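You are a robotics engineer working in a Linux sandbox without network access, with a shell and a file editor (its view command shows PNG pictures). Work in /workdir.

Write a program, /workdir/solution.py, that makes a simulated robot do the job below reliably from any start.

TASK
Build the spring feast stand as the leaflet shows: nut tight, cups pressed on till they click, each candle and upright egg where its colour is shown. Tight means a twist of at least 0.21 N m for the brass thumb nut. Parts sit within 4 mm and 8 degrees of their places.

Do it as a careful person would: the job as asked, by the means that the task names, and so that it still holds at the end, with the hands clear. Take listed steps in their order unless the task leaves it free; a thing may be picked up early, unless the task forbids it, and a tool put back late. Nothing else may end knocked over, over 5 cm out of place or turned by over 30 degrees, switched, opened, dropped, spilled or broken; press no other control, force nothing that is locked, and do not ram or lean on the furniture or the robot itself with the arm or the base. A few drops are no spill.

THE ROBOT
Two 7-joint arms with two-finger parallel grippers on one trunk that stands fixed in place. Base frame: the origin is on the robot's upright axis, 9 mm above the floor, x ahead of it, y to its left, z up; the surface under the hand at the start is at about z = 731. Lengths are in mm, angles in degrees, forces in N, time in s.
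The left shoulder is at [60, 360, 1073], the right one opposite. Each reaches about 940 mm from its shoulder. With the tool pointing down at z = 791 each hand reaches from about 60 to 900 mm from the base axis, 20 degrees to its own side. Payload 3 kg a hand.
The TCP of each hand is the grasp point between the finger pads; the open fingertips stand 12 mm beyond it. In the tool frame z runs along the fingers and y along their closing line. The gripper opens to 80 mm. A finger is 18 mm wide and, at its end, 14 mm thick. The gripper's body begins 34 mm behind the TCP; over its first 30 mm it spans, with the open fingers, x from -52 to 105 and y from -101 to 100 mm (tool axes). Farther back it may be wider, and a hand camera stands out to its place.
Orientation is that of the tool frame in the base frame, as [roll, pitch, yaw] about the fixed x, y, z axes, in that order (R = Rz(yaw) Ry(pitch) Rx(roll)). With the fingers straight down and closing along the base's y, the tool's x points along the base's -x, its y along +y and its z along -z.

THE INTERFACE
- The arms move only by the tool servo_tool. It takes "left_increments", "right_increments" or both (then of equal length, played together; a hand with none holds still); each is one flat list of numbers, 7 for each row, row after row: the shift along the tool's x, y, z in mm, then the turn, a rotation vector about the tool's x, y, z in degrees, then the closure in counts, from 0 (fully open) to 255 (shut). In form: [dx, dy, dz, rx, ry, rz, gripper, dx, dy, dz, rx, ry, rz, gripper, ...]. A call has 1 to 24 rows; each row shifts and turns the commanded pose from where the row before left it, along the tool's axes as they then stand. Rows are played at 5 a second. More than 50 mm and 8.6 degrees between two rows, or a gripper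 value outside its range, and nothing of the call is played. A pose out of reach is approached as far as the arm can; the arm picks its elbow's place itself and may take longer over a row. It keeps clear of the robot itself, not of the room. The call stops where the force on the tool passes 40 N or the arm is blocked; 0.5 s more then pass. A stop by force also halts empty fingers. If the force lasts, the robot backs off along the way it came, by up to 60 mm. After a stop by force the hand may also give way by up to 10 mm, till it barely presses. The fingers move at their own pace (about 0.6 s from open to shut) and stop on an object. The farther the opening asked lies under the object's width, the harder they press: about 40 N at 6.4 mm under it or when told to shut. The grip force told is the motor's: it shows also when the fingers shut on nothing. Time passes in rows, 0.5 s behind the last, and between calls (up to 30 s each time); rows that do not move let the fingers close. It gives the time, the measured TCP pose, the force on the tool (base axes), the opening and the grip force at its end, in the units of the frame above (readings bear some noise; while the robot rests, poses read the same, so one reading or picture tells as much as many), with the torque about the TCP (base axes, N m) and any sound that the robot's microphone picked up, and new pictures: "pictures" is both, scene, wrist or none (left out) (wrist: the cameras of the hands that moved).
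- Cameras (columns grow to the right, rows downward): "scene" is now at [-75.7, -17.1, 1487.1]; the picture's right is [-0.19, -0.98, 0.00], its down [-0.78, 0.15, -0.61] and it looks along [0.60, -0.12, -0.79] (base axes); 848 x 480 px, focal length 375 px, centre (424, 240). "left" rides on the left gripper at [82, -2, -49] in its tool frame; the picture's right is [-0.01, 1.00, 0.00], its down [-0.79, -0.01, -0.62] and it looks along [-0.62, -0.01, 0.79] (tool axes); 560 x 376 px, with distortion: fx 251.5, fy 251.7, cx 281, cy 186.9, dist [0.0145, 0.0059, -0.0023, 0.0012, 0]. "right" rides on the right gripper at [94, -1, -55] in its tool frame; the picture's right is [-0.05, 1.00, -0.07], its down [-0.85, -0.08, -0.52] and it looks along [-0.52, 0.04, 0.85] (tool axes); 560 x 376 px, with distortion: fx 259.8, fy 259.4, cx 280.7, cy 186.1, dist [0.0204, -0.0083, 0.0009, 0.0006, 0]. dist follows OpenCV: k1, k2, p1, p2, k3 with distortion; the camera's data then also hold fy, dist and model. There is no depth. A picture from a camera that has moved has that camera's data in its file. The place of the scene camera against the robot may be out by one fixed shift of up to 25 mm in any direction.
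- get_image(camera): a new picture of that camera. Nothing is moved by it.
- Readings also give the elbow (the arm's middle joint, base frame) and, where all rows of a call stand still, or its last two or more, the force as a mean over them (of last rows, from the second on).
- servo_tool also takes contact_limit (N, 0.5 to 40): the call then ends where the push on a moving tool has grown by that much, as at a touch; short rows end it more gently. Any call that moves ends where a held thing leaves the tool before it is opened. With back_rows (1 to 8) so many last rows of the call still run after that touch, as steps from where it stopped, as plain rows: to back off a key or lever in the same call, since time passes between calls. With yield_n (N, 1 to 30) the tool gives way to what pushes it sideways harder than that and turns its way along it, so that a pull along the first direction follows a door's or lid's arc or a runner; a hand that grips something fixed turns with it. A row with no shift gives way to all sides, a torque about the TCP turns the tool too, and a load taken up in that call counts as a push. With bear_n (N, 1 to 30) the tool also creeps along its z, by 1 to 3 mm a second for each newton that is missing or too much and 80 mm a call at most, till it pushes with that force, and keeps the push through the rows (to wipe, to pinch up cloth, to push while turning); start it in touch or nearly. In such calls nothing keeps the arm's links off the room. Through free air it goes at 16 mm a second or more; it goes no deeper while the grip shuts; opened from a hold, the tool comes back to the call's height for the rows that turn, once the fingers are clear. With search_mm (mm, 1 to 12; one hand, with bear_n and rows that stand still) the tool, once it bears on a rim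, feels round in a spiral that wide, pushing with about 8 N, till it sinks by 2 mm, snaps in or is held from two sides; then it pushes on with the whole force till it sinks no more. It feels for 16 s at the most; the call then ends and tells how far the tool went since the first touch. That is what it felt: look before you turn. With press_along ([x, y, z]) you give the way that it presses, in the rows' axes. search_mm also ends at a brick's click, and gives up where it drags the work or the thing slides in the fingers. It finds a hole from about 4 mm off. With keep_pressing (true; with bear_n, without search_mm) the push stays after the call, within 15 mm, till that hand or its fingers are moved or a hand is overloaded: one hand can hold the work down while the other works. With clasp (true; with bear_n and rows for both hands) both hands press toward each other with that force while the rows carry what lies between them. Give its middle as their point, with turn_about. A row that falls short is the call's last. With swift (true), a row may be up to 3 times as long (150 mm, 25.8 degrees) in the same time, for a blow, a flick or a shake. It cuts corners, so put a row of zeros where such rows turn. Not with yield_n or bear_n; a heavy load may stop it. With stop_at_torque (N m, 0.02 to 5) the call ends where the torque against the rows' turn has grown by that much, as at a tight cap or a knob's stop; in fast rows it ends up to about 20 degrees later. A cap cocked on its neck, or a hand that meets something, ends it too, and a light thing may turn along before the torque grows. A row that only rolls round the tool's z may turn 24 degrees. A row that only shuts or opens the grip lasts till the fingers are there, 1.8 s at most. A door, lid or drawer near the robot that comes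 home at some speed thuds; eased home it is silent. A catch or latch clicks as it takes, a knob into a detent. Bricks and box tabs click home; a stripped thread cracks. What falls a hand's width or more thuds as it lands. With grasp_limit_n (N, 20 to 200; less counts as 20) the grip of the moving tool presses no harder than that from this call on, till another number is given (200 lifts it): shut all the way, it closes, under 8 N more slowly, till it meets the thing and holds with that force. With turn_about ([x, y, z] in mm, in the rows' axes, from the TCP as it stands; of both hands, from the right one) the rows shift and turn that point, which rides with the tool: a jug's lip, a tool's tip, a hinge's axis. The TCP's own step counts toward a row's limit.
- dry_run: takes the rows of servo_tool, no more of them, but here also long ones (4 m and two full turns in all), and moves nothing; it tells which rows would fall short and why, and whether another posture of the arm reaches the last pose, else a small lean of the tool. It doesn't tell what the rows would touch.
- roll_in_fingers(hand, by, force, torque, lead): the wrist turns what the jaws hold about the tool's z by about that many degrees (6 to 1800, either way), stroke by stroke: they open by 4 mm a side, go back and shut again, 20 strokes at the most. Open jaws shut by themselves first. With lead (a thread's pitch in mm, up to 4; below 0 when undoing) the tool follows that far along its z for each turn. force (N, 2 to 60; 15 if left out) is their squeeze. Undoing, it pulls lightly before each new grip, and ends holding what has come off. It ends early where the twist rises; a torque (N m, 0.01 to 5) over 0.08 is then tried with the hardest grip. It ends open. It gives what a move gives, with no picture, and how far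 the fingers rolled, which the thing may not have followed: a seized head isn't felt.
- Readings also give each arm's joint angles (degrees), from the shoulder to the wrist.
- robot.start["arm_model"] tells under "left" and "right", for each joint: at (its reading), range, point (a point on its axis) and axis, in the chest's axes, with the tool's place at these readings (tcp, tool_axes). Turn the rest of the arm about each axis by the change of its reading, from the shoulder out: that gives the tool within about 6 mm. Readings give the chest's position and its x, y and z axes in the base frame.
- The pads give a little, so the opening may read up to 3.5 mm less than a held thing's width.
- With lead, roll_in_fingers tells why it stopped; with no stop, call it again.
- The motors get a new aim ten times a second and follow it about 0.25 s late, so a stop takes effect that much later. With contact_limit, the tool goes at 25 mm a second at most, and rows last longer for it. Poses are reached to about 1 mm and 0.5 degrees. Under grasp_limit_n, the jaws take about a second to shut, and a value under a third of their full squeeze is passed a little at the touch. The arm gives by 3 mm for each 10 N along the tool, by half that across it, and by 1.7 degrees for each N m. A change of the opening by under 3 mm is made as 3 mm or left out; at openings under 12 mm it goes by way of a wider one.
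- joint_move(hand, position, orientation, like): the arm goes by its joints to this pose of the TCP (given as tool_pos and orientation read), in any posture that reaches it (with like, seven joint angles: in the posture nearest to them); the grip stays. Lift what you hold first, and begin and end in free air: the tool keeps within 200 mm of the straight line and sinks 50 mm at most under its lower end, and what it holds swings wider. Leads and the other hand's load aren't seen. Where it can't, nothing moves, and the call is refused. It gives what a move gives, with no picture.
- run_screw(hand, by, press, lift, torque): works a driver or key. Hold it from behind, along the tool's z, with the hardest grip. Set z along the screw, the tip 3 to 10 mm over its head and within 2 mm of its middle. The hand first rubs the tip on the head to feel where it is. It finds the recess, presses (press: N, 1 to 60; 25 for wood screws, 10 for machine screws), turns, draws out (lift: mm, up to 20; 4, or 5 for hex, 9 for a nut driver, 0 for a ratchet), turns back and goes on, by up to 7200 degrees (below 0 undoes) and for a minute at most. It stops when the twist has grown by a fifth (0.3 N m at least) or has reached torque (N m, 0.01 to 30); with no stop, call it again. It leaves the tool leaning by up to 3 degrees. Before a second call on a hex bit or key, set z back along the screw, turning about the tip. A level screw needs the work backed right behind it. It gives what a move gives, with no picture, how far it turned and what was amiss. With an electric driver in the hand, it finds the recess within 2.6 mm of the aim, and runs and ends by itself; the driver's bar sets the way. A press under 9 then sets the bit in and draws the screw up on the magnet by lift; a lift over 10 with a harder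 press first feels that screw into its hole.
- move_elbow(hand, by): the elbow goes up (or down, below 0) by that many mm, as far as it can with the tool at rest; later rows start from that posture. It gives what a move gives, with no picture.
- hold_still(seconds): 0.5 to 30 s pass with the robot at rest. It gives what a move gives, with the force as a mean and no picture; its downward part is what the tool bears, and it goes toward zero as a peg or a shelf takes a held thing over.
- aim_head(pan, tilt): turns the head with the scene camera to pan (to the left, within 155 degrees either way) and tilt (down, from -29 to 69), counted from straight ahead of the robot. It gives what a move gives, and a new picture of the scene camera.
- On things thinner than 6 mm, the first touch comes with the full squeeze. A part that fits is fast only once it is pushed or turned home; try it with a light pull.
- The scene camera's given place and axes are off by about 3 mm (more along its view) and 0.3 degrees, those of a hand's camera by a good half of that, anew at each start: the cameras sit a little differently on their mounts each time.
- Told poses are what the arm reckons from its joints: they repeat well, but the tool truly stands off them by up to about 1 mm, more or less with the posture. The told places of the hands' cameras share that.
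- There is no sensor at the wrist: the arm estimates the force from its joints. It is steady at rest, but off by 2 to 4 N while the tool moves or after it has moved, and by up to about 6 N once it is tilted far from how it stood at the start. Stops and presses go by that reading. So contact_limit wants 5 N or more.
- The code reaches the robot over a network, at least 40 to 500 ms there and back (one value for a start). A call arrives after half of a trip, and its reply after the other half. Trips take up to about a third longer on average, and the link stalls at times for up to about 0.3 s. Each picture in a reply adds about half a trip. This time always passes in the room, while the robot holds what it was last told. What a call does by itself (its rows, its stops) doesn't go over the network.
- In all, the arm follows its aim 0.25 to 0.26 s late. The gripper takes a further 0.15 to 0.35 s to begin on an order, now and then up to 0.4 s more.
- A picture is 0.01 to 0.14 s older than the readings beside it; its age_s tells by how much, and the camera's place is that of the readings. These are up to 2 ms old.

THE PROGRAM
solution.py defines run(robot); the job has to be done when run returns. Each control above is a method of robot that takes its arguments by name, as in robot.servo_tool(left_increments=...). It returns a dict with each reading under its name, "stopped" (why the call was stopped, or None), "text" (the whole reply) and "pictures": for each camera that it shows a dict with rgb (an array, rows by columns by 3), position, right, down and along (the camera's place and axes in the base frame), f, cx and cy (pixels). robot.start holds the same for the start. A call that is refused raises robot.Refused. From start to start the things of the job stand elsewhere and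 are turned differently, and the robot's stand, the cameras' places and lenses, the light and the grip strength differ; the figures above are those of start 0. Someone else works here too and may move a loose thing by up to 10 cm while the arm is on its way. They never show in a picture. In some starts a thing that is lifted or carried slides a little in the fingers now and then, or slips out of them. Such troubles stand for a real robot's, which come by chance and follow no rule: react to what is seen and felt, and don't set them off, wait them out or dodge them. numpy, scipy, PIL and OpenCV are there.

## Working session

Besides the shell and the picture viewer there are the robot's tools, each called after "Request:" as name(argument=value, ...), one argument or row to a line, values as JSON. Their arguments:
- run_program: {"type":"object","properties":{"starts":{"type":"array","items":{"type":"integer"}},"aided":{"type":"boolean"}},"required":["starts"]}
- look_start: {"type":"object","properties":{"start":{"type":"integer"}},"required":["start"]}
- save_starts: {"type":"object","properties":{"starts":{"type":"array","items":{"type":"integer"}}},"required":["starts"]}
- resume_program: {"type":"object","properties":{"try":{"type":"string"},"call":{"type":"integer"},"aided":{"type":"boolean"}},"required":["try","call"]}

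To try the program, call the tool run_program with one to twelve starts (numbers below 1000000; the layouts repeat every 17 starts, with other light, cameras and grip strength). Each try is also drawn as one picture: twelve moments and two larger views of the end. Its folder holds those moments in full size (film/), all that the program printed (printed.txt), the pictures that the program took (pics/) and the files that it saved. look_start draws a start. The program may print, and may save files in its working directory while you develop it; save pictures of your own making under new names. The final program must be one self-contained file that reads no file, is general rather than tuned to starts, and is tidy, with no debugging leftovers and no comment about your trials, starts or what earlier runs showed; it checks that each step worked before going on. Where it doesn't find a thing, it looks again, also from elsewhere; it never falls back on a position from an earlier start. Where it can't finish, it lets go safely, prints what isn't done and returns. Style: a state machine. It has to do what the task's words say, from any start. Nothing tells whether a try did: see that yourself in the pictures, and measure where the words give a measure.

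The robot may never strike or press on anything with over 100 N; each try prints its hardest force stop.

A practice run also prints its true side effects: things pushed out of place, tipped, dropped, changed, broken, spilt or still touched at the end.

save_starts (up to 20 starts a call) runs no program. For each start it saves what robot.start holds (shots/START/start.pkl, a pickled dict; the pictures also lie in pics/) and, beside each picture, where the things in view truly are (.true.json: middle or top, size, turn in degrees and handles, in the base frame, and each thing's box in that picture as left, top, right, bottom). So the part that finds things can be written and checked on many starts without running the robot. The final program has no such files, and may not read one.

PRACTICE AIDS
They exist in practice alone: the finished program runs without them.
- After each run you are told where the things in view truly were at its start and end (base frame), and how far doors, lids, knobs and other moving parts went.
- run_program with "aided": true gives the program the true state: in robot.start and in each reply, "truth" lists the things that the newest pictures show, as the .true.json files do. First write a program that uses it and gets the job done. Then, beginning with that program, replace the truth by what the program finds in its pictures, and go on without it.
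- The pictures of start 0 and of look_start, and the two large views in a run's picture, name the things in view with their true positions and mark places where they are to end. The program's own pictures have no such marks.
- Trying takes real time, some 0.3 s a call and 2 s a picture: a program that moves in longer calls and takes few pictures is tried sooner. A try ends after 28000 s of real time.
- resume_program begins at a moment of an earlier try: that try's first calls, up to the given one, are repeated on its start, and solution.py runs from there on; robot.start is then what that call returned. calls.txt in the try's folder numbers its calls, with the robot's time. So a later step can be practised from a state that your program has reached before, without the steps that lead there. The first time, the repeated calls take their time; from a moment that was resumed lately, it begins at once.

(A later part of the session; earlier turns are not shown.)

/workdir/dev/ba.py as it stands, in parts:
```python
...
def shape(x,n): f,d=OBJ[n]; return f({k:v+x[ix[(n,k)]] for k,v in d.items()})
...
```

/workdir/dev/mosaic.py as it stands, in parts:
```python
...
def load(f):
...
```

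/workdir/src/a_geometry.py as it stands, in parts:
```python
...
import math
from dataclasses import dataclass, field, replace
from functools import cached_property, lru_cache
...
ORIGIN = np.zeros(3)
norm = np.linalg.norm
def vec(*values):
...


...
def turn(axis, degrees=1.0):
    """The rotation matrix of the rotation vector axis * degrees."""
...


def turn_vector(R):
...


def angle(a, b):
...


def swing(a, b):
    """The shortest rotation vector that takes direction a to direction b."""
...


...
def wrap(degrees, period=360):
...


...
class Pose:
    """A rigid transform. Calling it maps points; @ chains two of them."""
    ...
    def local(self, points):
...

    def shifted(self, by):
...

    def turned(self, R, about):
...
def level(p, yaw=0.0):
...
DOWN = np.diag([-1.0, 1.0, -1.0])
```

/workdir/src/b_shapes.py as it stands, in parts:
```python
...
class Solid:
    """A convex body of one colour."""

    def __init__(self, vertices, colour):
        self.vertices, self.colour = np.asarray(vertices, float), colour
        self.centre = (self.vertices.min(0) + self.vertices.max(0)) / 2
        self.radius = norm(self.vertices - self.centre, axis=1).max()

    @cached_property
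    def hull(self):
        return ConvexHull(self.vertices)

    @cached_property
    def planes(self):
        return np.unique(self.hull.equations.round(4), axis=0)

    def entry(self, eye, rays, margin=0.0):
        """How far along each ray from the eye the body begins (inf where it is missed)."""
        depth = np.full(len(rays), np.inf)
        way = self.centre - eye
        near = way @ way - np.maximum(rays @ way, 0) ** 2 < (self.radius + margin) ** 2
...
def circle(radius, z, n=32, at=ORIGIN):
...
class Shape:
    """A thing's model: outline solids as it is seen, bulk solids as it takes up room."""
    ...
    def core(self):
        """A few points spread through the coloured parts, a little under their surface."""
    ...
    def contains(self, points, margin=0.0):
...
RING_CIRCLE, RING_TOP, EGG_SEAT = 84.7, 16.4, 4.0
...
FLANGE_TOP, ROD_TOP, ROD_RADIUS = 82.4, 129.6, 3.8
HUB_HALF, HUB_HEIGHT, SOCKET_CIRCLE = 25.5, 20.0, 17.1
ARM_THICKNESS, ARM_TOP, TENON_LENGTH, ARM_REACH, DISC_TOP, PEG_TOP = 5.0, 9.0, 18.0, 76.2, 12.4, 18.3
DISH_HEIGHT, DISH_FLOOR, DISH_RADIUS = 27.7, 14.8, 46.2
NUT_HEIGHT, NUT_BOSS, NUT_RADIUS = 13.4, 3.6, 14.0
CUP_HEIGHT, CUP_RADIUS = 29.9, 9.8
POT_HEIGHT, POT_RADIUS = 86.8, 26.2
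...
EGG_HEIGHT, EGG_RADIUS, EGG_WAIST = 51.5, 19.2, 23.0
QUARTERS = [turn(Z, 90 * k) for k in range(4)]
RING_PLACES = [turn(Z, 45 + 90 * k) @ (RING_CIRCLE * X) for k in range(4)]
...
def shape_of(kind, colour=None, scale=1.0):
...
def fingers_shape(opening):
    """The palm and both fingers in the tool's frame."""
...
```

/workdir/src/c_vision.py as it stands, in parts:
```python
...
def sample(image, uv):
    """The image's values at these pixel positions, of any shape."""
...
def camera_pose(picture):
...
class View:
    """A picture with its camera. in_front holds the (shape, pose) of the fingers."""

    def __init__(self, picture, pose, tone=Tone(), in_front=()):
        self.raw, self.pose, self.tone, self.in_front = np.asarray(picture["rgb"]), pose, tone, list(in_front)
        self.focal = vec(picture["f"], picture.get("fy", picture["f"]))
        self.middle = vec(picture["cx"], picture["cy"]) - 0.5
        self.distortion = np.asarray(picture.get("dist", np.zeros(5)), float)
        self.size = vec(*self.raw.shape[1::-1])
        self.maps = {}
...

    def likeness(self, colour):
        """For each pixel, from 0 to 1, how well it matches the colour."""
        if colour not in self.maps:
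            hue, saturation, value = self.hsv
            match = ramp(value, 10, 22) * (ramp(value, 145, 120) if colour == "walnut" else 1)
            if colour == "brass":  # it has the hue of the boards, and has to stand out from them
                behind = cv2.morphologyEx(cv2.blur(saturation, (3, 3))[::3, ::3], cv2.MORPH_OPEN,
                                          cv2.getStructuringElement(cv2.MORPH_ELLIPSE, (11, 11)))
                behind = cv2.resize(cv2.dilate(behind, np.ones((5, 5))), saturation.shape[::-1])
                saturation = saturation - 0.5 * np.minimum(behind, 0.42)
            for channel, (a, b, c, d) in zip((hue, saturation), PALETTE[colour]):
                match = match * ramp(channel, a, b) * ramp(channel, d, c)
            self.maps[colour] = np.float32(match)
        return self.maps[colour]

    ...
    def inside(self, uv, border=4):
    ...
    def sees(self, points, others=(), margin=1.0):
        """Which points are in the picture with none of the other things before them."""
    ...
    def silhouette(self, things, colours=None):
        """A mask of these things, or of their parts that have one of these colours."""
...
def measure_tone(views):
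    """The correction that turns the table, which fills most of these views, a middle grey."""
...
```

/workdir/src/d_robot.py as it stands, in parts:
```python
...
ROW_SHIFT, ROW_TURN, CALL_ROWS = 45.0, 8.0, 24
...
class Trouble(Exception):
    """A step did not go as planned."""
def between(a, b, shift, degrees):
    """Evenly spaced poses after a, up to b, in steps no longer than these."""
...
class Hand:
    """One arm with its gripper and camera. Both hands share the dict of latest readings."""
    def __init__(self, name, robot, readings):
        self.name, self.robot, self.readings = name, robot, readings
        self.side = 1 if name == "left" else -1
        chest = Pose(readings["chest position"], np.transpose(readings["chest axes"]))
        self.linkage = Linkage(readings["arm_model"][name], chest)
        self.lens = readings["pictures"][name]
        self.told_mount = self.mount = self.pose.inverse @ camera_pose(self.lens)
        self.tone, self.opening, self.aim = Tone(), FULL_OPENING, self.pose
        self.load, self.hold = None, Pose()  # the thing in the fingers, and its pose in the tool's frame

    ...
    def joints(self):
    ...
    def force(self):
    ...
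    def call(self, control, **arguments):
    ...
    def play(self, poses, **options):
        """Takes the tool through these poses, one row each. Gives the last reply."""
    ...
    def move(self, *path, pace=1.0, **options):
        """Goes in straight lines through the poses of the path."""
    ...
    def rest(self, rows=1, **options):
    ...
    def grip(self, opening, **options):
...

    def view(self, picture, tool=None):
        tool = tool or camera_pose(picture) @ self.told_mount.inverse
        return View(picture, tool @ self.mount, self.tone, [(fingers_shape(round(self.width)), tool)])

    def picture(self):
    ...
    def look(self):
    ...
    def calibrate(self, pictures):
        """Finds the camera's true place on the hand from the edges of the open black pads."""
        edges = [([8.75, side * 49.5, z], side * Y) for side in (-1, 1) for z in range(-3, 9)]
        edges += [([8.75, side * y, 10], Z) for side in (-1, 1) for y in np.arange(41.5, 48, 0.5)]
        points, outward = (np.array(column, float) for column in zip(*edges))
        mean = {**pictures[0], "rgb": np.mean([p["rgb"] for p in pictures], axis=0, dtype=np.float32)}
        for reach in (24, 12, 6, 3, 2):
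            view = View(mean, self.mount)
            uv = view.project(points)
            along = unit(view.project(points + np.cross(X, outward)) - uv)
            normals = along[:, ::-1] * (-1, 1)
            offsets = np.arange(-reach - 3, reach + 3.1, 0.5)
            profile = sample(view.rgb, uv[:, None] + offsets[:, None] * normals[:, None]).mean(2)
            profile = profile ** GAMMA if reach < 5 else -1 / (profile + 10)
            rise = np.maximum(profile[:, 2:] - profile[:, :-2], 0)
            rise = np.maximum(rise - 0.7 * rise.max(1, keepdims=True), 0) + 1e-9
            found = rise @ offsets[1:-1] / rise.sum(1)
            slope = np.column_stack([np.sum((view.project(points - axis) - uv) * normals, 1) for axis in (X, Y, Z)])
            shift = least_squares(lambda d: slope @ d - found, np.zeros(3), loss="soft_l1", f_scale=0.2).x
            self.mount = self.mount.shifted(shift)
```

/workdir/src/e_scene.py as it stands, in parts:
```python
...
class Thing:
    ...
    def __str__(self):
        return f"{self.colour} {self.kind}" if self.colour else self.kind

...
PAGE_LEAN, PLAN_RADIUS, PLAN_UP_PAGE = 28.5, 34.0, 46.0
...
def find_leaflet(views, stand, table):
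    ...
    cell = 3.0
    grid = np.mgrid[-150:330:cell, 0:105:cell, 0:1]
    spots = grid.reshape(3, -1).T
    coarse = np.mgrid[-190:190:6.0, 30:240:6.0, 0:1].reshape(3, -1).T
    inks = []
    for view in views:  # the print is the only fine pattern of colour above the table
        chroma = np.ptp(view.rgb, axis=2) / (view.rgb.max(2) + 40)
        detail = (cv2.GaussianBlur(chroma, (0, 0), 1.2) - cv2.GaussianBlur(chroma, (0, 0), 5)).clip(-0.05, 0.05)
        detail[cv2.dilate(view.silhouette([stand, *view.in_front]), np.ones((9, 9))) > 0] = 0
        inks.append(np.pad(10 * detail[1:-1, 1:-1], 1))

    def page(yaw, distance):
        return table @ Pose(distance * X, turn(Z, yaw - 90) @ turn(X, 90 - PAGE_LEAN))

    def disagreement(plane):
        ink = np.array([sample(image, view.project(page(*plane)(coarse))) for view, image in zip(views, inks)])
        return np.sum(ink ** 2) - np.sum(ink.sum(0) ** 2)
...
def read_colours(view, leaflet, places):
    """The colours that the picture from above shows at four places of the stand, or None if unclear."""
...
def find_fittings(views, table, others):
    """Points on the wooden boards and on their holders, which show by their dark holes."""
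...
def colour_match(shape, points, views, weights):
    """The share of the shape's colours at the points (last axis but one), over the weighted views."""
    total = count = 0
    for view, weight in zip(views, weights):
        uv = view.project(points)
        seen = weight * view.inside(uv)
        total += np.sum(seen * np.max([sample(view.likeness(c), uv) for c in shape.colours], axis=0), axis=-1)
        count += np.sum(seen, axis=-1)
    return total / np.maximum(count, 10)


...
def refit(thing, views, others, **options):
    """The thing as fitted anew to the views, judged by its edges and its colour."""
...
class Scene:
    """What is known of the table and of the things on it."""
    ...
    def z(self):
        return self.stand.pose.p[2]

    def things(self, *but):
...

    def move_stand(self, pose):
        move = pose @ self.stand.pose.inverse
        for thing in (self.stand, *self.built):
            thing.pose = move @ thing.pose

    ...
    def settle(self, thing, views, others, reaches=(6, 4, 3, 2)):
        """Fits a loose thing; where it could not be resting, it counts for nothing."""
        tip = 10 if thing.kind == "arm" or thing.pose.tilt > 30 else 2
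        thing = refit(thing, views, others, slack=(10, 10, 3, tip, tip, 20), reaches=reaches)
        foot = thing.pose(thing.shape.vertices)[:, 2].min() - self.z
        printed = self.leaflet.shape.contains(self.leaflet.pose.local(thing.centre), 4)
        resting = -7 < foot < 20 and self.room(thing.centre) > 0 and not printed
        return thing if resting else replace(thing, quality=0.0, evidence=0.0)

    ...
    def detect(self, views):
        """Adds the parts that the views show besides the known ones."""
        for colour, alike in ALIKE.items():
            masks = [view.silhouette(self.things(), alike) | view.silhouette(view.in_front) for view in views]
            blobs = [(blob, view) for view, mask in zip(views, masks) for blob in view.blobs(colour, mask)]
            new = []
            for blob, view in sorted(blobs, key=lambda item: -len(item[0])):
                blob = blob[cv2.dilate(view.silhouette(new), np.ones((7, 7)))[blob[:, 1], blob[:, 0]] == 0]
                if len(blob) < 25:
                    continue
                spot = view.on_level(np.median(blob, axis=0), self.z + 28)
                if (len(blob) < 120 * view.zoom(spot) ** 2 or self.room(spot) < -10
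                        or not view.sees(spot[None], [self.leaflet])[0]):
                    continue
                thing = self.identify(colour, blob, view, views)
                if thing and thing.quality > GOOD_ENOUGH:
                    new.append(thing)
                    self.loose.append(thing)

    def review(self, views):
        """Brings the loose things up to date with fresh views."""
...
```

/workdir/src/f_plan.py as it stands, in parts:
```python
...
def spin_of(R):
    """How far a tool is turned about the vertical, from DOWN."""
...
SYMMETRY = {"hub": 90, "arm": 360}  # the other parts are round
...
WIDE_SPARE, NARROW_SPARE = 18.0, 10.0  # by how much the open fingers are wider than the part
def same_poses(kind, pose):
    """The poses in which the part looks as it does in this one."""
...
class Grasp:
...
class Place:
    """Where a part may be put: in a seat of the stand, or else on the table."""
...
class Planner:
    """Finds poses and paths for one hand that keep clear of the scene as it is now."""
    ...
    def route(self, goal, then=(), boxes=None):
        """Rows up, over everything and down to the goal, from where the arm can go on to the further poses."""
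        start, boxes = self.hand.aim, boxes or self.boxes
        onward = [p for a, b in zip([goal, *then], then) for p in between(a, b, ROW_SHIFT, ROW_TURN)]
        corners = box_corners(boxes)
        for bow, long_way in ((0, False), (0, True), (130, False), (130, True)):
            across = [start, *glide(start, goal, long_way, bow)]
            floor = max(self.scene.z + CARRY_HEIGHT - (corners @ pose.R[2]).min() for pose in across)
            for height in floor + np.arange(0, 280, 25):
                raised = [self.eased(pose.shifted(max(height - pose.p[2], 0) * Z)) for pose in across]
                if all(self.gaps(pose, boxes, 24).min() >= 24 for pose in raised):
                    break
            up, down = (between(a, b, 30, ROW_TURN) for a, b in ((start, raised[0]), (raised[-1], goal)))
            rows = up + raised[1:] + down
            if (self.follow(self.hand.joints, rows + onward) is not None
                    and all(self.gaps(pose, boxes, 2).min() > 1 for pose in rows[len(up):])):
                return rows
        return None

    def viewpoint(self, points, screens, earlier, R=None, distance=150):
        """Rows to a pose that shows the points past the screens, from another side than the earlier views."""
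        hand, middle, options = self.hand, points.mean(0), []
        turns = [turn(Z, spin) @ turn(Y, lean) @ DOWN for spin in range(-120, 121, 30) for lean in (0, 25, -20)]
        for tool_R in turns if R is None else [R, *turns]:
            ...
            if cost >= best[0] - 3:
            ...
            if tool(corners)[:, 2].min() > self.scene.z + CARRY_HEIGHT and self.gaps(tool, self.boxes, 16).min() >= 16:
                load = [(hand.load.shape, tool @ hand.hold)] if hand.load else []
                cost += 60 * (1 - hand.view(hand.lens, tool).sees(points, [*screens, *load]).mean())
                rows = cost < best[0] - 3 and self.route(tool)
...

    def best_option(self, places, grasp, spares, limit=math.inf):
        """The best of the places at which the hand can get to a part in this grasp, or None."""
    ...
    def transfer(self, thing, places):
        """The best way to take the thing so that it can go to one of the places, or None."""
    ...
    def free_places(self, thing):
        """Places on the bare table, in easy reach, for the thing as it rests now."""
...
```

```bash
cd /workdir && python3 - <<'E'
s=open('/workdir/src/c_vision.py').read()
s=s.replace('''    def likeness(self, colour):''','''    @cached_property
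    def covered(self):
        return self.silhouette(self.in_front)

    def likeness(self, colour):''')
open('/workdir/src/c_vision.py','w').write(s)
s=open('/workdir/src/e_scene.py').read()
s=s.replace("seen = weight * view.inside(uv)\n","seen = weight * (view.inside(uv) & (sample(view.covered, uv) == 0))\n").replace("view.silhouette(view.in_front) for","view.covered for").replace("view.silhouette([stand, *view.in_front])","view.silhouette([stand]) | view.covered")
open('/workdir/src/e_scene.py','w').write(s)
E
cat > src/g_job.py <<'E'
# ---------------------------------------------------------------- the job

# For each kind of part: the squeeze (N), how far above its seat it can first touch, and how far short it may stop.
SQUEEZE = {"egg": 35, "hub": 40, "arm": 40, "dish": 40, "nut": 40, "cup": 40, "pot": 20, "candle": 30}
LEAD_IN = {"egg": 14, "hub": 48, "arm": 19, "dish": 28, "nut": 14, "cup": 8, "pot": 15, "candle": 21}
SHORT = {"egg": 3, "hub": 3, "arm": 3.5, "dish": 3, "nut": 9.5, "cup": 6, "pot": 4, "candle": 5}
TOUCH, GUARD = 6.5, 9.0  # N, at which a move ends when seating a part, and when reaching for one
NUT_PRESS, NUT_TORQUE, NUT_PITCH = 12.0, 0.5, 1.4
CUP_PRESS, CUP_PULL = 28.0, 4.0
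MOST_TROUBLES = 8  # for one seat


@dataclass(eq=False)
class Seat:
    """Where a part belongs, as a pose on the stand or on the part that fills the parent seat."""
    kind: str
    colour: str
    offset: Pose
    parent: "Seat" = None
    thing: Thing = None
    done: bool = False

    def __str__(self):
        return f"{self.colour} {self.kind}" if self.colour else self.kind

    def pose(self, stand):
        return (self.parent.thing.pose if self.parent else stand.pose) @ self.offset

    def ideal(self, stand):
        return (self.parent.ideal(stand) if self.parent else stand.pose) @ self.offset


def leaflet_steps(scale, egg_colours, candle_colours):
    """The seats, in the leaflet's order."""
    def seat(kind, at, R=np.eye(3), colour=None, parent=None):
        return Seat(kind, colour, Pose(scale * at, R), parent)

    top = (FLANGE_TOP + HUB_HEIGHT) * Z
    eggs = [seat("egg", at + EGG_SEAT * Z, colour=colour) for at, colour in zip(RING_PLACES, egg_colours)]
    arms = [seat("arm", top + SOCKET_CIRCLE * R[:, 0], R) for R in QUARTERS]
    cups = [seat("cup", vec(ARM_REACH, 0, DISC_TOP), parent=arm) for arm in arms]
    candles = [seat("candle", CUP_FLOOR * Z, colour=colour, parent=cup) for cup, colour in zip(cups, candle_colours)]
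    return [*eggs, seat("hub", FLANGE_TOP * Z), *arms, seat("dish", top), seat("nut", top + DISH_FLOOR * Z),
            *cups, seat("pot", top + DISH_FLOOR * Z), *candles]


class State(Enum):
    SURVEY = auto()
    READ_LEAFLET = auto()
    CHOOSE = auto()
    SEARCH = auto()
    LOCATE = auto()
    PICK = auto()
    SET_ASIDE = auto()
    ALIGN = auto()
    INSERT = auto()
    TIGHTEN = auto()
    PRESS = auto()
    RELEASE = auto()
    VERIFY = auto()
    INSPECT = auto()
    RECOVER = auto()
    FINISH = auto()
    END = auto()


class Builder:
    """The state machine. Each state is the method of its name, and returns the next state."""

    def __init__(self, robot):
        readings = dict(robot.start)
        self.robot, self.hands = robot, [Hand(name, robot, readings) for name in ("left", "right")]
        self.hand, self.scene, self.seats, self.troubles = self.hands[0], None, [], 0
        self.seat = self.thing = self.option = None
        self.views = []

    def run(self):
        state = State.SURVEY
        while state is not State.END:
            try:
                state = getattr(self, state.name.lower())()
            except (Trouble, self.robot.Refused) as trouble:
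                print(f"{state.name.lower()} ({self.seat or 'start'}): {trouble}")
                self.troubles += 1
                state = State.RECOVER if self.troubles <= MOST_TROUBLES else State.FINISH
                if self.troubles > MOST_TROUBLES + 3:
                    state = State.END
        missing = [str(seat) for seat in self.seats if not seat.done] if self.seats else ["everything"]
        print("Not done: " + ", ".join(missing) if missing else "The feast stand is built.")

    # ---- moving and looking

    def planner(self, *ignore, hand=None):
        return Planner(self.scene, hand or self.hand, ignore, self.troubles)

    def travel(self, rows, hand=None):
        hand = hand or self.hand
        if not rows:
            raise Trouble("no free way for the hand")
        reply = hand.play(rows)
        if reply["stopped"] or norm(hand.pose.p - rows[-1].p) > 8:
            raise Trouble(reply["stopped"] or "the hand fell short of its goal")

    def home(self, hand):
        y = np.clip(self.scene.stand.pose.p[1] + 460 * hand.side, -520, 520)
        return Pose([450, y, self.scene.z + 330], DOWN)

    def park(self, hand):
        if norm(hand.pose.p - self.home(hand).p) > 30:
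            self.travel(self.planner(hand=hand).route(self.home(hand)), hand)
            hand.lift_elbow()

    def use(self, hand):
        self.hand = hand
        self.park(next(other for other in self.hands if other is not hand))

    def hand_for(self, point):
        """The hand on the point's side of the table."""
        return self.hands[int(point[1] < 0.7 * self.scene.stand.pose.p[1])]

    def observe(self, points, own=(), count=2, **options):
        """Views of the points from several sides."""
        views = []
        for _ in range(count):
            self.travel(self.planner().viewpoint(points, self.scene.things(*own), views, **options))
            views.append(self.hand.look())
        return views

    def approach(self, option, back):
        """Brings the tool to this offset from the option's pose."""
        planner = self.planner()
        self.travel(planner.route(option.tool.shifted(back), [option.tool, option.tool.shifted(40 * Z)]))

    def creep(self, goal, limit):
        """Goes slowly to the goal, or till a touch. Gives the distance that is left."""
        self.hand.play(between(self.hand.aim, goal, 2.5, 2.0), contact_limit=limit)
        return norm(self.hand.pose.p - goal.p)

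    def ease_off(self, rest_force):
        """Lifts the tool till it no longer presses."""
        for _ in range(3):
            push = self.hand.force[2] - rest_force[2]
            if push > 3:
                self.hand.move(self.hand.aim.shifted(0.35 * (push - 1) * Z), pace=0.1)

    def track_stand(self, views):
        """Follows the stand, which is light and may have been shifted."""
        scene, stand = self.scene, self.scene.stand
        others = scene.things(stand) + [self.hand.load] * bool(self.hand.load)
        for reaches in ((8, 5, 3, 2), (40, 25, 15, 8, 5, 3, 2)):
            fit = fit_shape(stand.shape, stand.pose, views, others, (5, 5, 0.03, 0.001, 0.001, 3), reaches)
            if fit.support > 0.35:
                return scene.move_stand(fit.pose)
        raise Trouble("the stand is not where it was")

    def let_go(self):
        """Opens the fingers and draws them back off the part."""
        hand, thing = self.hand, self.hand.load
        hand.load = None
        hand.grip(self.option.width + NARROW_SPARE)
        hand.move(hand.aim @ Pose(-40 * Z), pace=0.15)
        return thing

    # ---- states

    def survey(self):
        height = max(SURVEY_HEIGHT, *(hand.pose.p[2] for hand in self.hands))
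        for hand in self.hands:
            hand.move(Pose([*hand.pose.p[:2], height], DOWN), pace=0.7)
        for hand in sorted(self.hands, key=lambda hand: -hand.side * hand.pose.p[1]):
            hand.move(Pose([450, 370 * hand.side, height], DOWN), pace=0.7)
        views = []
        for hand in self.hands:
            pictures = []
            for x, y, pitch in SURVEY:
                lean = angle(hand.mount.R[:, 2], Z) - pitch + 4 * self.troubles
                hand.move(Pose([x, y * hand.side, height], turn(Y, lean) @ DOWN))
                pictures.append(hand.picture())
            hand.calibrate(pictures)
            views += [hand.view(picture) for picture in pictures]
        scene = Scene(views)
        if scene.stand.quality < 0.4 or scene.leaflet.quality < 0.75:
            raise Trouble("the stand or the leaflet was not found")
        scene.detect(views)
        scene.fittings = find_fittings(views, scene.table, scene.things())
        self.scene, self.views = scene, views
        return State.READ_LEAFLET

    def read_leaflet(self):
        """Reads the colours from close by, and measures the stand there."""
        scene, stand, leaflet = self.scene, self.scene.stand, self.scene.leaflet
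        self.use(self.hand_for(leaflet.pose.p - 50 * Y))
        view, = self.observe(leaflet.pose(circle(PLAN_RADIUS - 6, 0, 8)), [leaflet], count=1, distance=190)
        eggs = read_colours(view, leaflet, RING_PLACES)
        candles = read_colours(view, leaflet, [(SOCKET_CIRCLE + ARM_REACH) * R[:, 0] for R in QUARTERS])
        if not (eggs and candles):
            raise Trouble("the leaflet's colours are unclear")
        views = self.observe(stand.pose(circle(100, 10, 8)), [stand], count=3, distance=270)
        fit = fit_shape(stand.shape, stand.pose, views, scene.things(stand), (5, 5, 5, 0.001, 0.001, 3), stretch=0.02)
        scene.rescale(fit.pose, fit.scale)
        self.seats, self.troubles = leaflet_steps(scene.scale, eggs, candles), 0
        return State.CHOOSE

    def places(self, seats=None):
        """The poses in which the next part may go on the stand."""
        seats = seats or [seat for seat in self.seats if str(seat) == str(self.seat) and not seat.thing]
        places = [Place(pose, seat) for seat in seats for pose in same_poses(seat.kind, seat.pose(self.scene.stand))]
        if self.thing.kind == "egg" and self.thing.pose.tilt > 45:  # its ring holds it aslant, for a second grip
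            places += [Place(place.pose.turned(turn(place.pose.R[:, 1], slant), place.pose(EGG_WAIST * Z)), place.seat, 80)
                       for place in places for slant in (-35, 35)]
        return places

    def choose(self):
        self.seat = next((seat for seat in self.seats if not seat.done), None)
        if not self.seat:
            return State.INSPECT
        wanted = sum(str(seat) == str(self.seat) and not seat.thing for seat in self.seats)
        candidates = sorted((t for t in self.scene.loose if str(t) == str(self.seat)), key=lambda t: -t.quality)[:wanted]
        if not candidates:
            return State.SEARCH
        costs = {}
        for self.thing in candidates if len(candidates) > 1 else ():
            option = self.planner(self.thing, hand=self.hand_for(self.thing.centre)).transfer(self.thing, self.places())
            costs[self.thing] = option.cost if option else math.inf
            if costs[self.thing] < 35:
                break
        self.thing = min(costs, key=costs.get, default=candidates[0])
        return State.LOCATE

    def search(self):
        """Looks over the table from nearer by, till the wanted part shows up."""
        scene = self.scene
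        spots = scene.table(vec(*itertools.product((-90, 110, 310), (-480, -240, 0, 240, 480), [20])))
        for spot in sorted(spots, key=lambda spot: norm(spot - self.hand.pose.p)):
            if not scene.leaflet.shape.contains(scene.leaflet.pose.local(spot)):
                self.use(self.hand_for(spot))
                scene.review(self.observe(circle(100, 0, 8, spot), scene.things(scene.leaflet), distance=280))
                if any(str(thing) == str(self.seat) for thing in scene.loose):
                    return State.CHOOSE
        self.troubles += 3
        raise Trouble("the part is nowhere to be seen")

    def locate(self):
        scene, last_seen = self.scene, self.thing.centre
        self.use(self.hand_for(last_seen))
        self.views = self.observe(self.thing.pose(self.thing.shape.core[:12]), [self.thing])
        scene.review(self.views)
        near = [t for t in scene.loose if str(t) == str(self.thing) and norm(t.centre - last_seen) < 30]
        if not near:
            raise Trouble("the part is not where it was")
        self.thing = max(near, key=lambda thing: thing.quality)
        self.hand.lift_elbow()
        planner = self.planner(self.thing)
        self.option = (planner.transfer(self.thing, self.places())
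                       or planner.transfer(self.thing, planner.free_places(self.thing)))
        if not self.option:
            raise Trouble("there is no room to take the part")
        return State.PICK

    def pick(self):
        scene, hand, thing, option = self.scene, self.hand, self.thing, self.option
        hand.grip(option.width + option.spare)
        axis = option.tool.R[:, 2]
        self.approach(option, -axis * (28 - option.tool.local(thing.pose(thing.shape.vertices))[:, 2].min()))
        view, others = hand.look(), scene.things(thing)
        if view.sees(thing.pose(thing.shape.core), others).mean() > 0.3:
            now = refit(thing, [view], others, slack=(3, 3, 0.1, 1, 1, 3))
            if now.quality < 0.2 or norm(now.centre - thing.centre) > 4:
                raise Trouble("the part is not where it was")
        if self.creep(option.tool, GUARD) > 3:
            raise Trouble("the hand met something on its way to the part")
        hand.grip(0, grasp_limit_n=SQUEEZE[thing.kind])
        if not -4.5 < hand.width - option.width < 4.5 or hand.width < 1:
            raise Trouble("the fingers missed the part")
        scene.loose.remove(thing)
        hand.load, hand.hold, hand.held_width = thing, hand.pose.inverse @ thing.pose, hand.width
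        hand.move(hand.aim.shifted(40 * Z), pace=0.15)
        return State.ALIGN if option.place.seat else State.SET_ASIDE

    def plan_put(self, places):
        grasp = Grasp(0.0, self.hand.hold.inverse, self.option.width)
        option = self.planner().best_option(places, grasp, (NARROW_SPARE,))
        if not option:
            raise Trouble("there is no room to put the part down")
        self.option = option

    def set_aside(self):
        hand = self.hand
        self.plan_put(self.planner().free_places(hand.load))
        self.approach(self.option, 25 * Z)
        rest_force = hand.force
        self.creep(self.option.tool.shifted(-2 * Z), TOUCH)
        self.ease_off(rest_force)
        self.scene.loose.append(self.let_go())
        return State.CHOOSE

    def align(self):
        """Brings the part over its seat, and measures both."""
        scene, hand, thing = self.scene, self.hand, self.thing
        self.plan_put(self.places())
        seat = self.seat = self.option.place.seat
        relative = seat.pose(scene.stand).inverse @ self.option.place.pose
        mouth = seat.pose(scene.stand)(circle(8, LEAD_IN[seat.kind] if seat.kind != "arm" else 2, 6))
        views = self.observe(mouth, [scene.stand, seat.parent and seat.parent.thing], R=self.option.tool.R)
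        self.check_grip()
        self.track_stand(views)
        target = self.refine_seat(seat, views) @ relative
        held = refit(thing, views[-1:], (), slack=(2, 1, 0.02, 0.3, 0.5, 0.3), frame=hand.pose)
        hand.hold = hand.pose.inverse @ held.pose
        self.option = replace(self.option, tool=target @ hand.hold.inverse, place=Place(target, seat))
        return State.INSERT

    def check_grip(self):
        if self.hand.width < 0.5 * self.hand.held_width:
            raise Trouble("the part slipped out of the fingers")

    def refine_seat(self, seat, views):
        """The seat's pose, from the very part that forms it."""
        scene, stand = self.scene, self.scene.stand
        pose = seat.pose(stand)
        if seat.kind in ("egg", "pot"):
            return pose
        if seat.kind == "cup":
            former, slack = seat.parent.thing, (0.2, 0.1, 0.1, 0.2, 1, 3)
        elif seat.kind == "candle":
            former, slack = seat.parent.thing, (4, 4, 1, 0.5, 0.5, 0.01)
        elif seat.kind == "arm":
            former, slack = next(t for t in scene.built if t.kind == "hub"), (1, 1, 0.05, 0.01, 0.01, 3)
        else:
            former, slack = scene.thing("post", None, stand.pose), (1, 1, 0.05, 0.001, 0.001, 0.1)
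        others = scene.things(former, stand if former.kind == "post" else None)
        fresh = refit(former, views, others, slack=slack, frame=former.pose, reaches=(12, 6, 3, 2) if seat.parent else (4, 3, 2))
        if fresh.quality > 0.2:
            pose = fresh.pose @ former.pose.inverse @ pose
            former.pose = fresh.pose
        return pose

    def insert(self):
        hand, kind, tool = self.hand, self.seat.kind, self.option.tool
        axis = self.seat.pose(self.scene.stand).R[:, 2]
        self.approach(self.option, (LEAD_IN[kind] + 20) * axis)
        height = LEAD_IN[kind] + 5
        for dx, dy in PECKS:
            aim = tool.shifted(turn(Z, spin_of(tool.R)) @ vec(dx, dy, 0))
            hand.move(aim.shifted(height * axis), pace=0.15)
            self.check_grip()
            self.rest_force = hand.force
            self.creep(aim.shifted(-2.5 * axis), TOUCH)
            short = (hand.pose.p - tool.p) @ axis
            if short < SHORT[kind]:
                return {"nut": State.TIGHTEN, "cup": State.PRESS}.get(kind, State.RELEASE)
            height = short + 5
            hand.move(hand.aim.shifted(5 * axis), pace=0.1)
        raise Trouble("the part does not go into its seat")

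    def tighten(self):
        """Screws the nut down in strokes, pressing so that the stand doesn't turn along."""
        hand, scene = self.hand, self.scene
        seated = self.option.tool
        lowest, highest = hand.linkage.limits[6] + (25, -25)
        stops = 0
        for stroke in range(24):
            sweep = min(hand.joints[6] - lowest if hand.side > 0 else highest - hand.joints[6], 200)
            before = hand.pose
            reply = hand.twist(max(sweep, 20) if not stops else 40, bear_n=NUT_PRESS if stroke else 6, stop_at_torque=NUT_TORQUE)
            stops = stops + 1 if reply["stopped"] else 0
            self.ease_off(self.rest_force)
            self.check_grip()
            if stops == 2:
                return State.RELEASE
            if not stops:
                hand.load = None
                hand.grip(self.option.width + NARROW_SPARE)
                back = min(highest - hand.joints[6] if hand.side > 0 else hand.joints[6] - lowest, 200)
                height = max(hand.pose.p[2], seated.p[2])
                hand.play([Pose([*seated.p[:2], height], turn(Z, spin_of(hand.pose.R) + by) @ DOWN) for by in np.linspace(0, back, 28)])
                hand.grip(0, grasp_limit_n=SQUEEZE["nut"])
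                hand.load = self.thing
        raise Trouble("the nut does not get tight")

    def press(self):
        """Presses the cup along its peg, which leans outward as the arm gives, till it snaps."""
        hand, seat = self.hand, self.seat
        across = seat.ideal(self.scene.stand).R[:, 1]
        foot = [float(v) for v in hand.hold.p]
        for rock in (0, 3, 3, -9, 3):
            rows = [hand.aim @ Pose(R=turn(across @ hand.aim.R, rock * k / 12)) for k in range(1, 13)]
            reply = hand.play(rows, bear_n=CUP_PRESS, turn_about=foot)
            if "snap" in str(reply.get("heard")):
                self.ease_off(self.rest_force)
                return State.RELEASE
        self.ease_off(self.rest_force)
        raise Trouble("the cup did not snap on")

    def release(self):
        self.ease_off(self.rest_force)
        self.seat.thing = self.let_go()
        self.scene.built.append(self.seat.thing)
        return State.VERIFY

    def verify(self):
        scene, seat, thing = self.scene, self.seat, self.seat.thing
        view = self.hand.look()
        self.track_stand([view])
        thing.pose = min(same_poses(seat.kind, seat.pose(scene.stand)), key=lambda p: norm(p.R - thing.pose.R))
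        fresh = refit(thing, [view], scene.things(thing), slack=(1, 1, 0.1, 1, 1, 2), frame=thing.pose)
        thing.pose = fresh.pose
        seat.done, self.troubles = True, 0
        return State.CHOOSE

    def inspect(self):
        return State.FINISH

    def recover(self):
        hand = self.hand
        if not self.scene:
            return State.SURVEY
        if hand.load and hand.width < 0.5 * hand.held_width:
            hand.load = None
        if not hand.load:
            hand.grip(max(hand.opening, hand.width + NARROW_SPARE))
        hand.move(hand.aim.shifted(30 * Z), pace=0.2)
        if hand.load:
            return State.ALIGN
        return State.CHOOSE if self.seats else State.READ_LEAFLET

    def finish(self):
        if self.hand.load:
            self.set_aside()
        for hand in self.hands if self.scene else ():
            self.park(hand)
        return State.END


def run(robot):
    Builder(robot).run()
E
python3 - <<'E'
s=open('/workdir/src/g_job.py').read()
s=s.replace('MOST_TROUBLES = 8  # for one seat','''PECKS = [(0, 0), (1.1, 0), (-1.1, 0), (0, 1), (0, -1), (2.2, 0), (-2.2, 0), (1.1, 1), (-1.1, -1), (1.1, -1), (-1.1, 1)]
SURVEY_HEIGHT = 1090.0
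SURVEY = [(430, 370, 12), (430, 110, 15), (400, 110, 40), (450, 370, 38)]  # x, y to the hand's side, camera pitch
MOST_TROUBLES = 8  # for one seat''')
open('/workdir/src/g_job.py','w').write(s)
s=open('/workdir/src/d_robot.py').read()
s=s.replace('''    def view(self, picture, tool=None):
        tool = tool or camera_pose(picture) @ self.told_mount.inverse
        return View(picture, tool @ self.mount, self.tone, [(fingers_shape(round(self.width)), tool)])
''','''    def twist(self, degrees, **options):
        """Rolls the tool clockwise, after a short rest."""
        return self.play([self.aim @ level(ORIGIN, by) for by in np.linspace(-0.15, 1, CALL_ROWS).clip(0) * degrees], **options)

    def lift_elbow(self):
        if abs(self.joints[2]) > 20:
            self.call("move_elbow", hand=self.name, by=300)

    def view(self, picture, tool=None):
        tool = tool or camera_pose(picture) @ self.told_mount.inverse
        in_front = [(fingers_shape(round(self.width)), tool)] + ([(self.load.shape, tool @ self.hold)] if self.load else [])
        return View(picture, tool @ self.mount, self.tone, in_front)
''')
s=s.replace('''        """Finds the camera's true place on the hand from the edges of the open black pads."""
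''','''        """Finds the camera's colour cast, and its true place from the edges of the open black pads."""
        self.tone = measure_tone([View(picture, camera_pose(picture)) for picture in pictures])
''')
s=s.replace("self.load, self.hold = None, Pose()  # the thing in the fingers, and its pose in the tool's frame","self.load, self.hold, self.held_width = None, Pose(), 0.0  # what the fingers hold, its pose in them, its width")
open('/workdir/src/d_robot.py','w').write(s)
s=open('/workdir/src/f_plan.py').read()
s=s.replace('''                load = [(hand.load.shape, tool @ hand.hold)] if hand.load else []
''','').replace('[*screens, *load]','screens')
open('/workdir/src/f_plan.py','w').write(s)
s=open('/workdir/src/g_job.py').read()
s=s.replace("others = scene.things(stand) + [self.hand.load] * bool(self.hand.load)","others = scene.things(stand)")
s=s.replace("        held = refit(thing, views[-1:]","        del views[-1].in_front[1:]\n        held = refit(thing, views[-1:]")
open('/workdir/src/g_job.py','w').write(s)
s=open('/workdir/src/c_vision.py').read()
s=s.replace("in_front holds the (shape, pose) of the fingers.","in_front holds the (shape, pose) of the fingers and of their load.")
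open('/workdir/src/c_vision.py','w').write(s)
s=open('/workdir/src/e_scene.py').read()
s=s.replace('''    def move_stand(''','''    def rescale(self, pose, factor):
        self.scale *= factor
        self.stand.pose, self.table.p[2] = pose, pose.p[2]
        for thing in (self.stand, *self.loose):
            thing.shape = shape_of(thing.kind, thing.colour, self.scale)

    def move_stand(''').replace('''        return self.stand.pose.p[2]
''','''        return self.table.p[2]
''')
s=s.replace('''        foot = thing.pose(thing.shape.vertices)[:, 2].min() - self.z
''','''        if thing.kind != "arm" and thing.pose.tilt < (12 if thing.kind in ("egg", "candle") else 4) and len(reaches) > 2:
            upright = replace(thing, pose=thing.pose.turned(turn(swing(thing.pose.R[:, 2], Z)), thing.centre))
            thing = refit(upright, views, others, slack=(3, 3, 1, 0.001, 0.001, 3), reaches=(2,))
        foot = thing.pose(thing.shape.vertices)[:, 2].min() - self.z
''')
open('/workdir/src/e_scene.py','w').write(s)
E
sed -i 's/^CUP_HEIGHT, CUP_RADIUS = 29.9, 9.8/CUP_HEIGHT, CUP_FLOOR, CUP_RADIUS = 29.9, 10.0, 9.8/' src/b_shapes.py
sed -i 's/from dataclasses import dataclass, field, replace/from dataclasses import dataclass, replace\nfrom enum import Enum, auto/' src/a_geometry.py
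cat > dev/hook.py <<'E'


# ================= dev instrumentation
import pickle, time, traceback, builtins
np.set_printoptions(precision=1,suppress=True,linewidth=200)
_LOG=open('log.txt','w'); _N=[0]; _T0=time.time(); _TR={}; _PICS=[]
def log(*a): builtins.print(*a,file=_LOG,flush=True)
def print(*a): log('!!',*a); builtins.print(str(a[0])[:150])
def P_(p): return '(%.1f %.1f %.1f)'%tuple(p)
class _Robot:
    def __init__(s,r): s.r=r; s.start=r.start; s.Refused=r.Refused
    def __getattr__(s,name):
        def f(**k):
            _N[0]+=1; r=getattr(s.r,name)(**k); h=k.get('hand') or k.get('camera') or ('left' if 'left_increments' in k else 'right')
            if name=='get_image':
                log('   #%d pic'%_N[0]); r['pictures'][h]['n']=_N[0]; _TR['now']=r.get('truth') or []
            elif name!='dry_run':
                ex={a[:25]:str(b)[:50] for a,b in r.items() if 'allow' not in a and not a.startswith(('left_','right_','chest','head','stopped in')) and a not in('text','pictures','truth','time_s') and b is not None}
                log('   #%d'%_N[0],h[0],name[:5],len(k.get(h+'_increments',()))//7,*[f'{a[:6]}={b}' for a,b in k.items() if 'incre' not in a and a not in('hand','turn_about')],P_(r[h+'_tool_pos']),'F(%.0f %.0f %.0f)'%tuple(r[h+'_wrist_force']),'M',r[h+'_moment'][2],'w',r[h+'_gripper_width'],'j3 %.0f j7 %.0f'%(r[h+'_joint angles'][2],r[h+'_joint angles'][6]),ex or '')
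            return r
        return f
_vi=View.__init__
def _vinit(s,picture,*a,**k): _vi(s,picture,*a,**k); s.n=picture.get('n')
View.__init__=_vinit
View.__getstate__=lambda s:{**{k:v for k,v in s.__dict__.items() if k not in('raw','rgb','hsv','covered','darkness')},'maps':{}}
Shape.__getstate__=lambda s:{k:v for k,v in s.__dict__.items() if k not in('cloud',)}
Solid.__getstate__=lambda s:{k:v for k,v in s.__dict__.items() if k not in('hull','planes')}
Hand.__getstate__=Builder.__getstate__=lambda s:{k:v for k,v in s.__dict__.items() if k not in('robot','readings','lens')}
class _Pk(pickle.Pickler):
    def persistent_id(s,o): return o.__name__ if isinstance(o,type) and globals().get(o.__name__) is o and o.__module__==Pose.__module__ else None
class _Un(pickle.Unpickler):
    def persistent_load(s,n): return globals()[n]
_fs=fit_shape; _FITS=[]; _QUIET=[0]
def fit_shape(shape,pose,views,others=(),*a,**k):
    f=_fs(shape,pose,views,others,*a,**k)
    if not _QUIET[0]:
        F=k.get('frame') or Pose(); _FITS.append((shape,pose,[__import__('copy').copy(v) for v in views],[tuple(o) for o in others],a,k,f))
        for v in _FITS[-1][2]: v.in_front=list(v.in_front)
        log('  fit%d r%.0f'%(len(_FITS)-1,shape.radius),[v.n for v in views],'d',P_((f.pose.p-pose.p)@F.R),'rot',P_(turn_vector(f.pose.R@pose.R.T)@F.R),'sup %.2f len %.0f'%(f.support,f.length))
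    return f
def _quiet(cls,name):
    o=getattr(cls,name)
    def f(*a,**k):
        _QUIET[0]+=1
        try: return o(*a,**k)
        finally: _QUIET[0]-=1
    setattr(cls,name,f)
for _n in('__init__','detect','review'): _quiet(Scene,_n)
def _true(t):
    m=[x for x in _TR.get('now',()) if t.kind in x['name'].replace('candle arm','arm').replace('candle cup','cup') and (t.colour or '') in x['name']]
    if not m: return ''
    x=min(m,key=lambda x:norm(x['centre']-t.centre)); return 'err'+P_(t.centre-x['centre'])+' truetilt %d dyaw %.0f'%(x['tilt'],wrap(t.pose.yaw-x['yaw'],SYMMETRY.get(t.kind,1)))
def _wrap(name):
    o=getattr(Builder,name)
    def f(s):
        if name in('choose','align','locate','recover','inspect','press','tighten'):
            with open(f'state{_N[0]:04d}_{name}.pkl','wb') as fh: _Pk(fh).dump(s)
        if globals().get('STOP') and STOP(s,name): return State.END
        log(name.upper(),s.seat or '','#%d t%.0f'%(_N[0],time.time()-_T0)); r=o(s)
        if name in('locate','align','verify'): t=s.thing; log('  =',t,P_(t.centre),'tilt %.1f q %.2f'%(t.pose.tilt,t.quality),_true(t),'| cost %.0f lean %.0f spin %.0f'%(s.option.cost,180-s.option.tool.tilt,spin_of(s.option.tool.R)) if s.option else '')
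        if name=='read_leaflet': log('  stand',P_(s.scene.stand.pose.p),'yaw %.1f scale %.4f'%(s.scene.stand.pose.yaw,s.scene.scale),[x.colour for x in s.seats if x.colour],len(s.scene.loose))
        return r
    setattr(Builder,name,f)
for _s in State:
    if _s is not State.END: _wrap(_s.name.lower())
def run(robot):
    R=_Robot(robot)
    try:
        if globals().get('RESUME'):
            import re,json,glob,os
            B=_Un(open(RESUME,'rb')).load(); B.robot=R; rd=dict(robot.start); d=os.path.dirname(RESUME); n,name=re.search(r'state(\d+)_(\w+)\.pkl',RESUME).groups(); _N[0]=int(n)
            for h in B.hands:
                f=sorted(glob.glob('/workdir/runs/*_'+d.split('_')[-1]+f'/pics/000_{h.name}.png'))[0]; h.lens=json.load(open(f[:-4]+'.json')); h.lens['rgb']=cv2.imread(f); h.robot=R; h.readings=rd
            B.run(State[name.upper()])
        else: Builder(R).run()
    except Exception: log(traceback.format_exc()); builtins.print(traceback.format_exc()[-500:])
    finally:
        with open('fits.pkl','wb') as fh: _Pk(fh).dump(_FITS)
E
python3 - <<'E'
s=open('/workdir/src/g_job.py').read()
s=s.replace('''    def run(self):
        state = State.SURVEY
''','''    def run(self, state=State.SURVEY):
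''')
open('/workdir/src/g_job.py','w').write(s)
E
cat > mk <<'E'
#!/bin/bash
# ./mk final | ./mk [extra python line]
cd /workdir
if [ "$1" = final ]; then cat src/*.py > solution.py; else cat src/*.py dev/hook.py > solution.py; echo "$1" >> solution.py; fi
python3 -m py_compile solution.py
E
chmod +x mk; ./mk "STOP=lambda s,n: n=='locate' and s.seat.kind=='dish'"
```

```text
(no output)
```

Request:
run_program(
  starts=[13],
  aided=true,
)

```text
start 13: the program ran to its end; ended at 432 s after 244 calls; force stops 0; side effects: the hand isn't clear of kh tray; picture: runs/015_start13/film.png
truly, at the start (base frame, mm): copper feast stand middle [551.0, -121.0, 810.0], turned -97.0 degrees; walnut hub block middle [422.0, 200.0, 763.0], turned -163.0 degrees; copper top dish middle [475.0, 324.0, 767.0], turned 132.0 degrees; ribboned wheat pot middle [370.0, -64.0, 788.0], turned -4.0 degrees; brass candle arm middle [681.0, 213.0, 767.0], turned -105.0 degrees; red feast candle middle [616.0, -425.0, 796.0], turned 131.0 degrees; red wooden egg middle [490.0, -609.0, 770.0], turned 119.0 degrees; brass candle arm middle [626.0, 391.0, 758.0], turned 174.0 degrees; blue feast candle middle [589.0, -363.0, 796.0], turned -13.0 degrees; blue wooden egg middle [308.0, -497.0, 770.0], turned 33.0 degrees; brass candle arm middle [625.0, 252.0, 767.0], turned -148.0 degrees; green feast candle middle [578.0, -522.0, 796.0], turned 35.0 degrees; green wooden egg middle [503.0, -388.0, 781.0], turned 123.0 degrees; brass candle arm middle [547.0, 140.0, 767.0], turned 113.0 degrees; yellow feast candle middle [594.0, -314.0, 796.0], turned -29.0 degrees; yellow wooden egg middle [508.0, -457.0, 781.0], turned -45.0 degrees
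truly, at the end (base frame, mm): copper feast stand middle [551.0, -120.0, 810.0], turned -97.0 degrees; walnut hub block middle [551.0, -120.0, 840.0], turned 174.0 degrees; copper top dish middle [475.0, 324.0, 767.0], turned 132.0 degrees; ribboned wheat pot middle [370.0, -64.0, 788.0], turned -4.0 degrees; brass candle arm middle [492.0, -113.0, 848.0], turned 174.0 degrees; red feast candle middle [616.0, -425.0, 796.0], turned 131.0 degrees; red wooden egg middle [618.0, -67.0, 777.0], turned -29.0 degrees; brass candle arm middle [609.0, -127.0, 848.0], turned -6.0 degrees; blue feast candle middle [589.0, -363.0, 796.0], turned -13.0 degrees; blue wooden egg middle [497.0, -53.0, 777.0], turned -139.0 degrees; brass candle arm middle [544.0, -179.0, 848.0], turned -96.0 degrees; green feast candle middle [578.0, -522.0, 796.0], turned 35.0 degrees; green wooden egg middle [483.0, -174.0, 777.0], turned 108.0 degrees; brass candle arm middle [557.0, -61.0, 848.0], turned 84.0 degrees; yellow feast candle middle [594.0, -314.0, 796.0], turned -29.0 degrees; yellow wooden egg middle [604.0, -188.0, 777.0], turned -3.0 degrees
pick (red egg): no free way for the hand
Not done: dish, nut, cup, cup, cup, cup, pot, blue candle, green candle, yellow candle, red candle
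```

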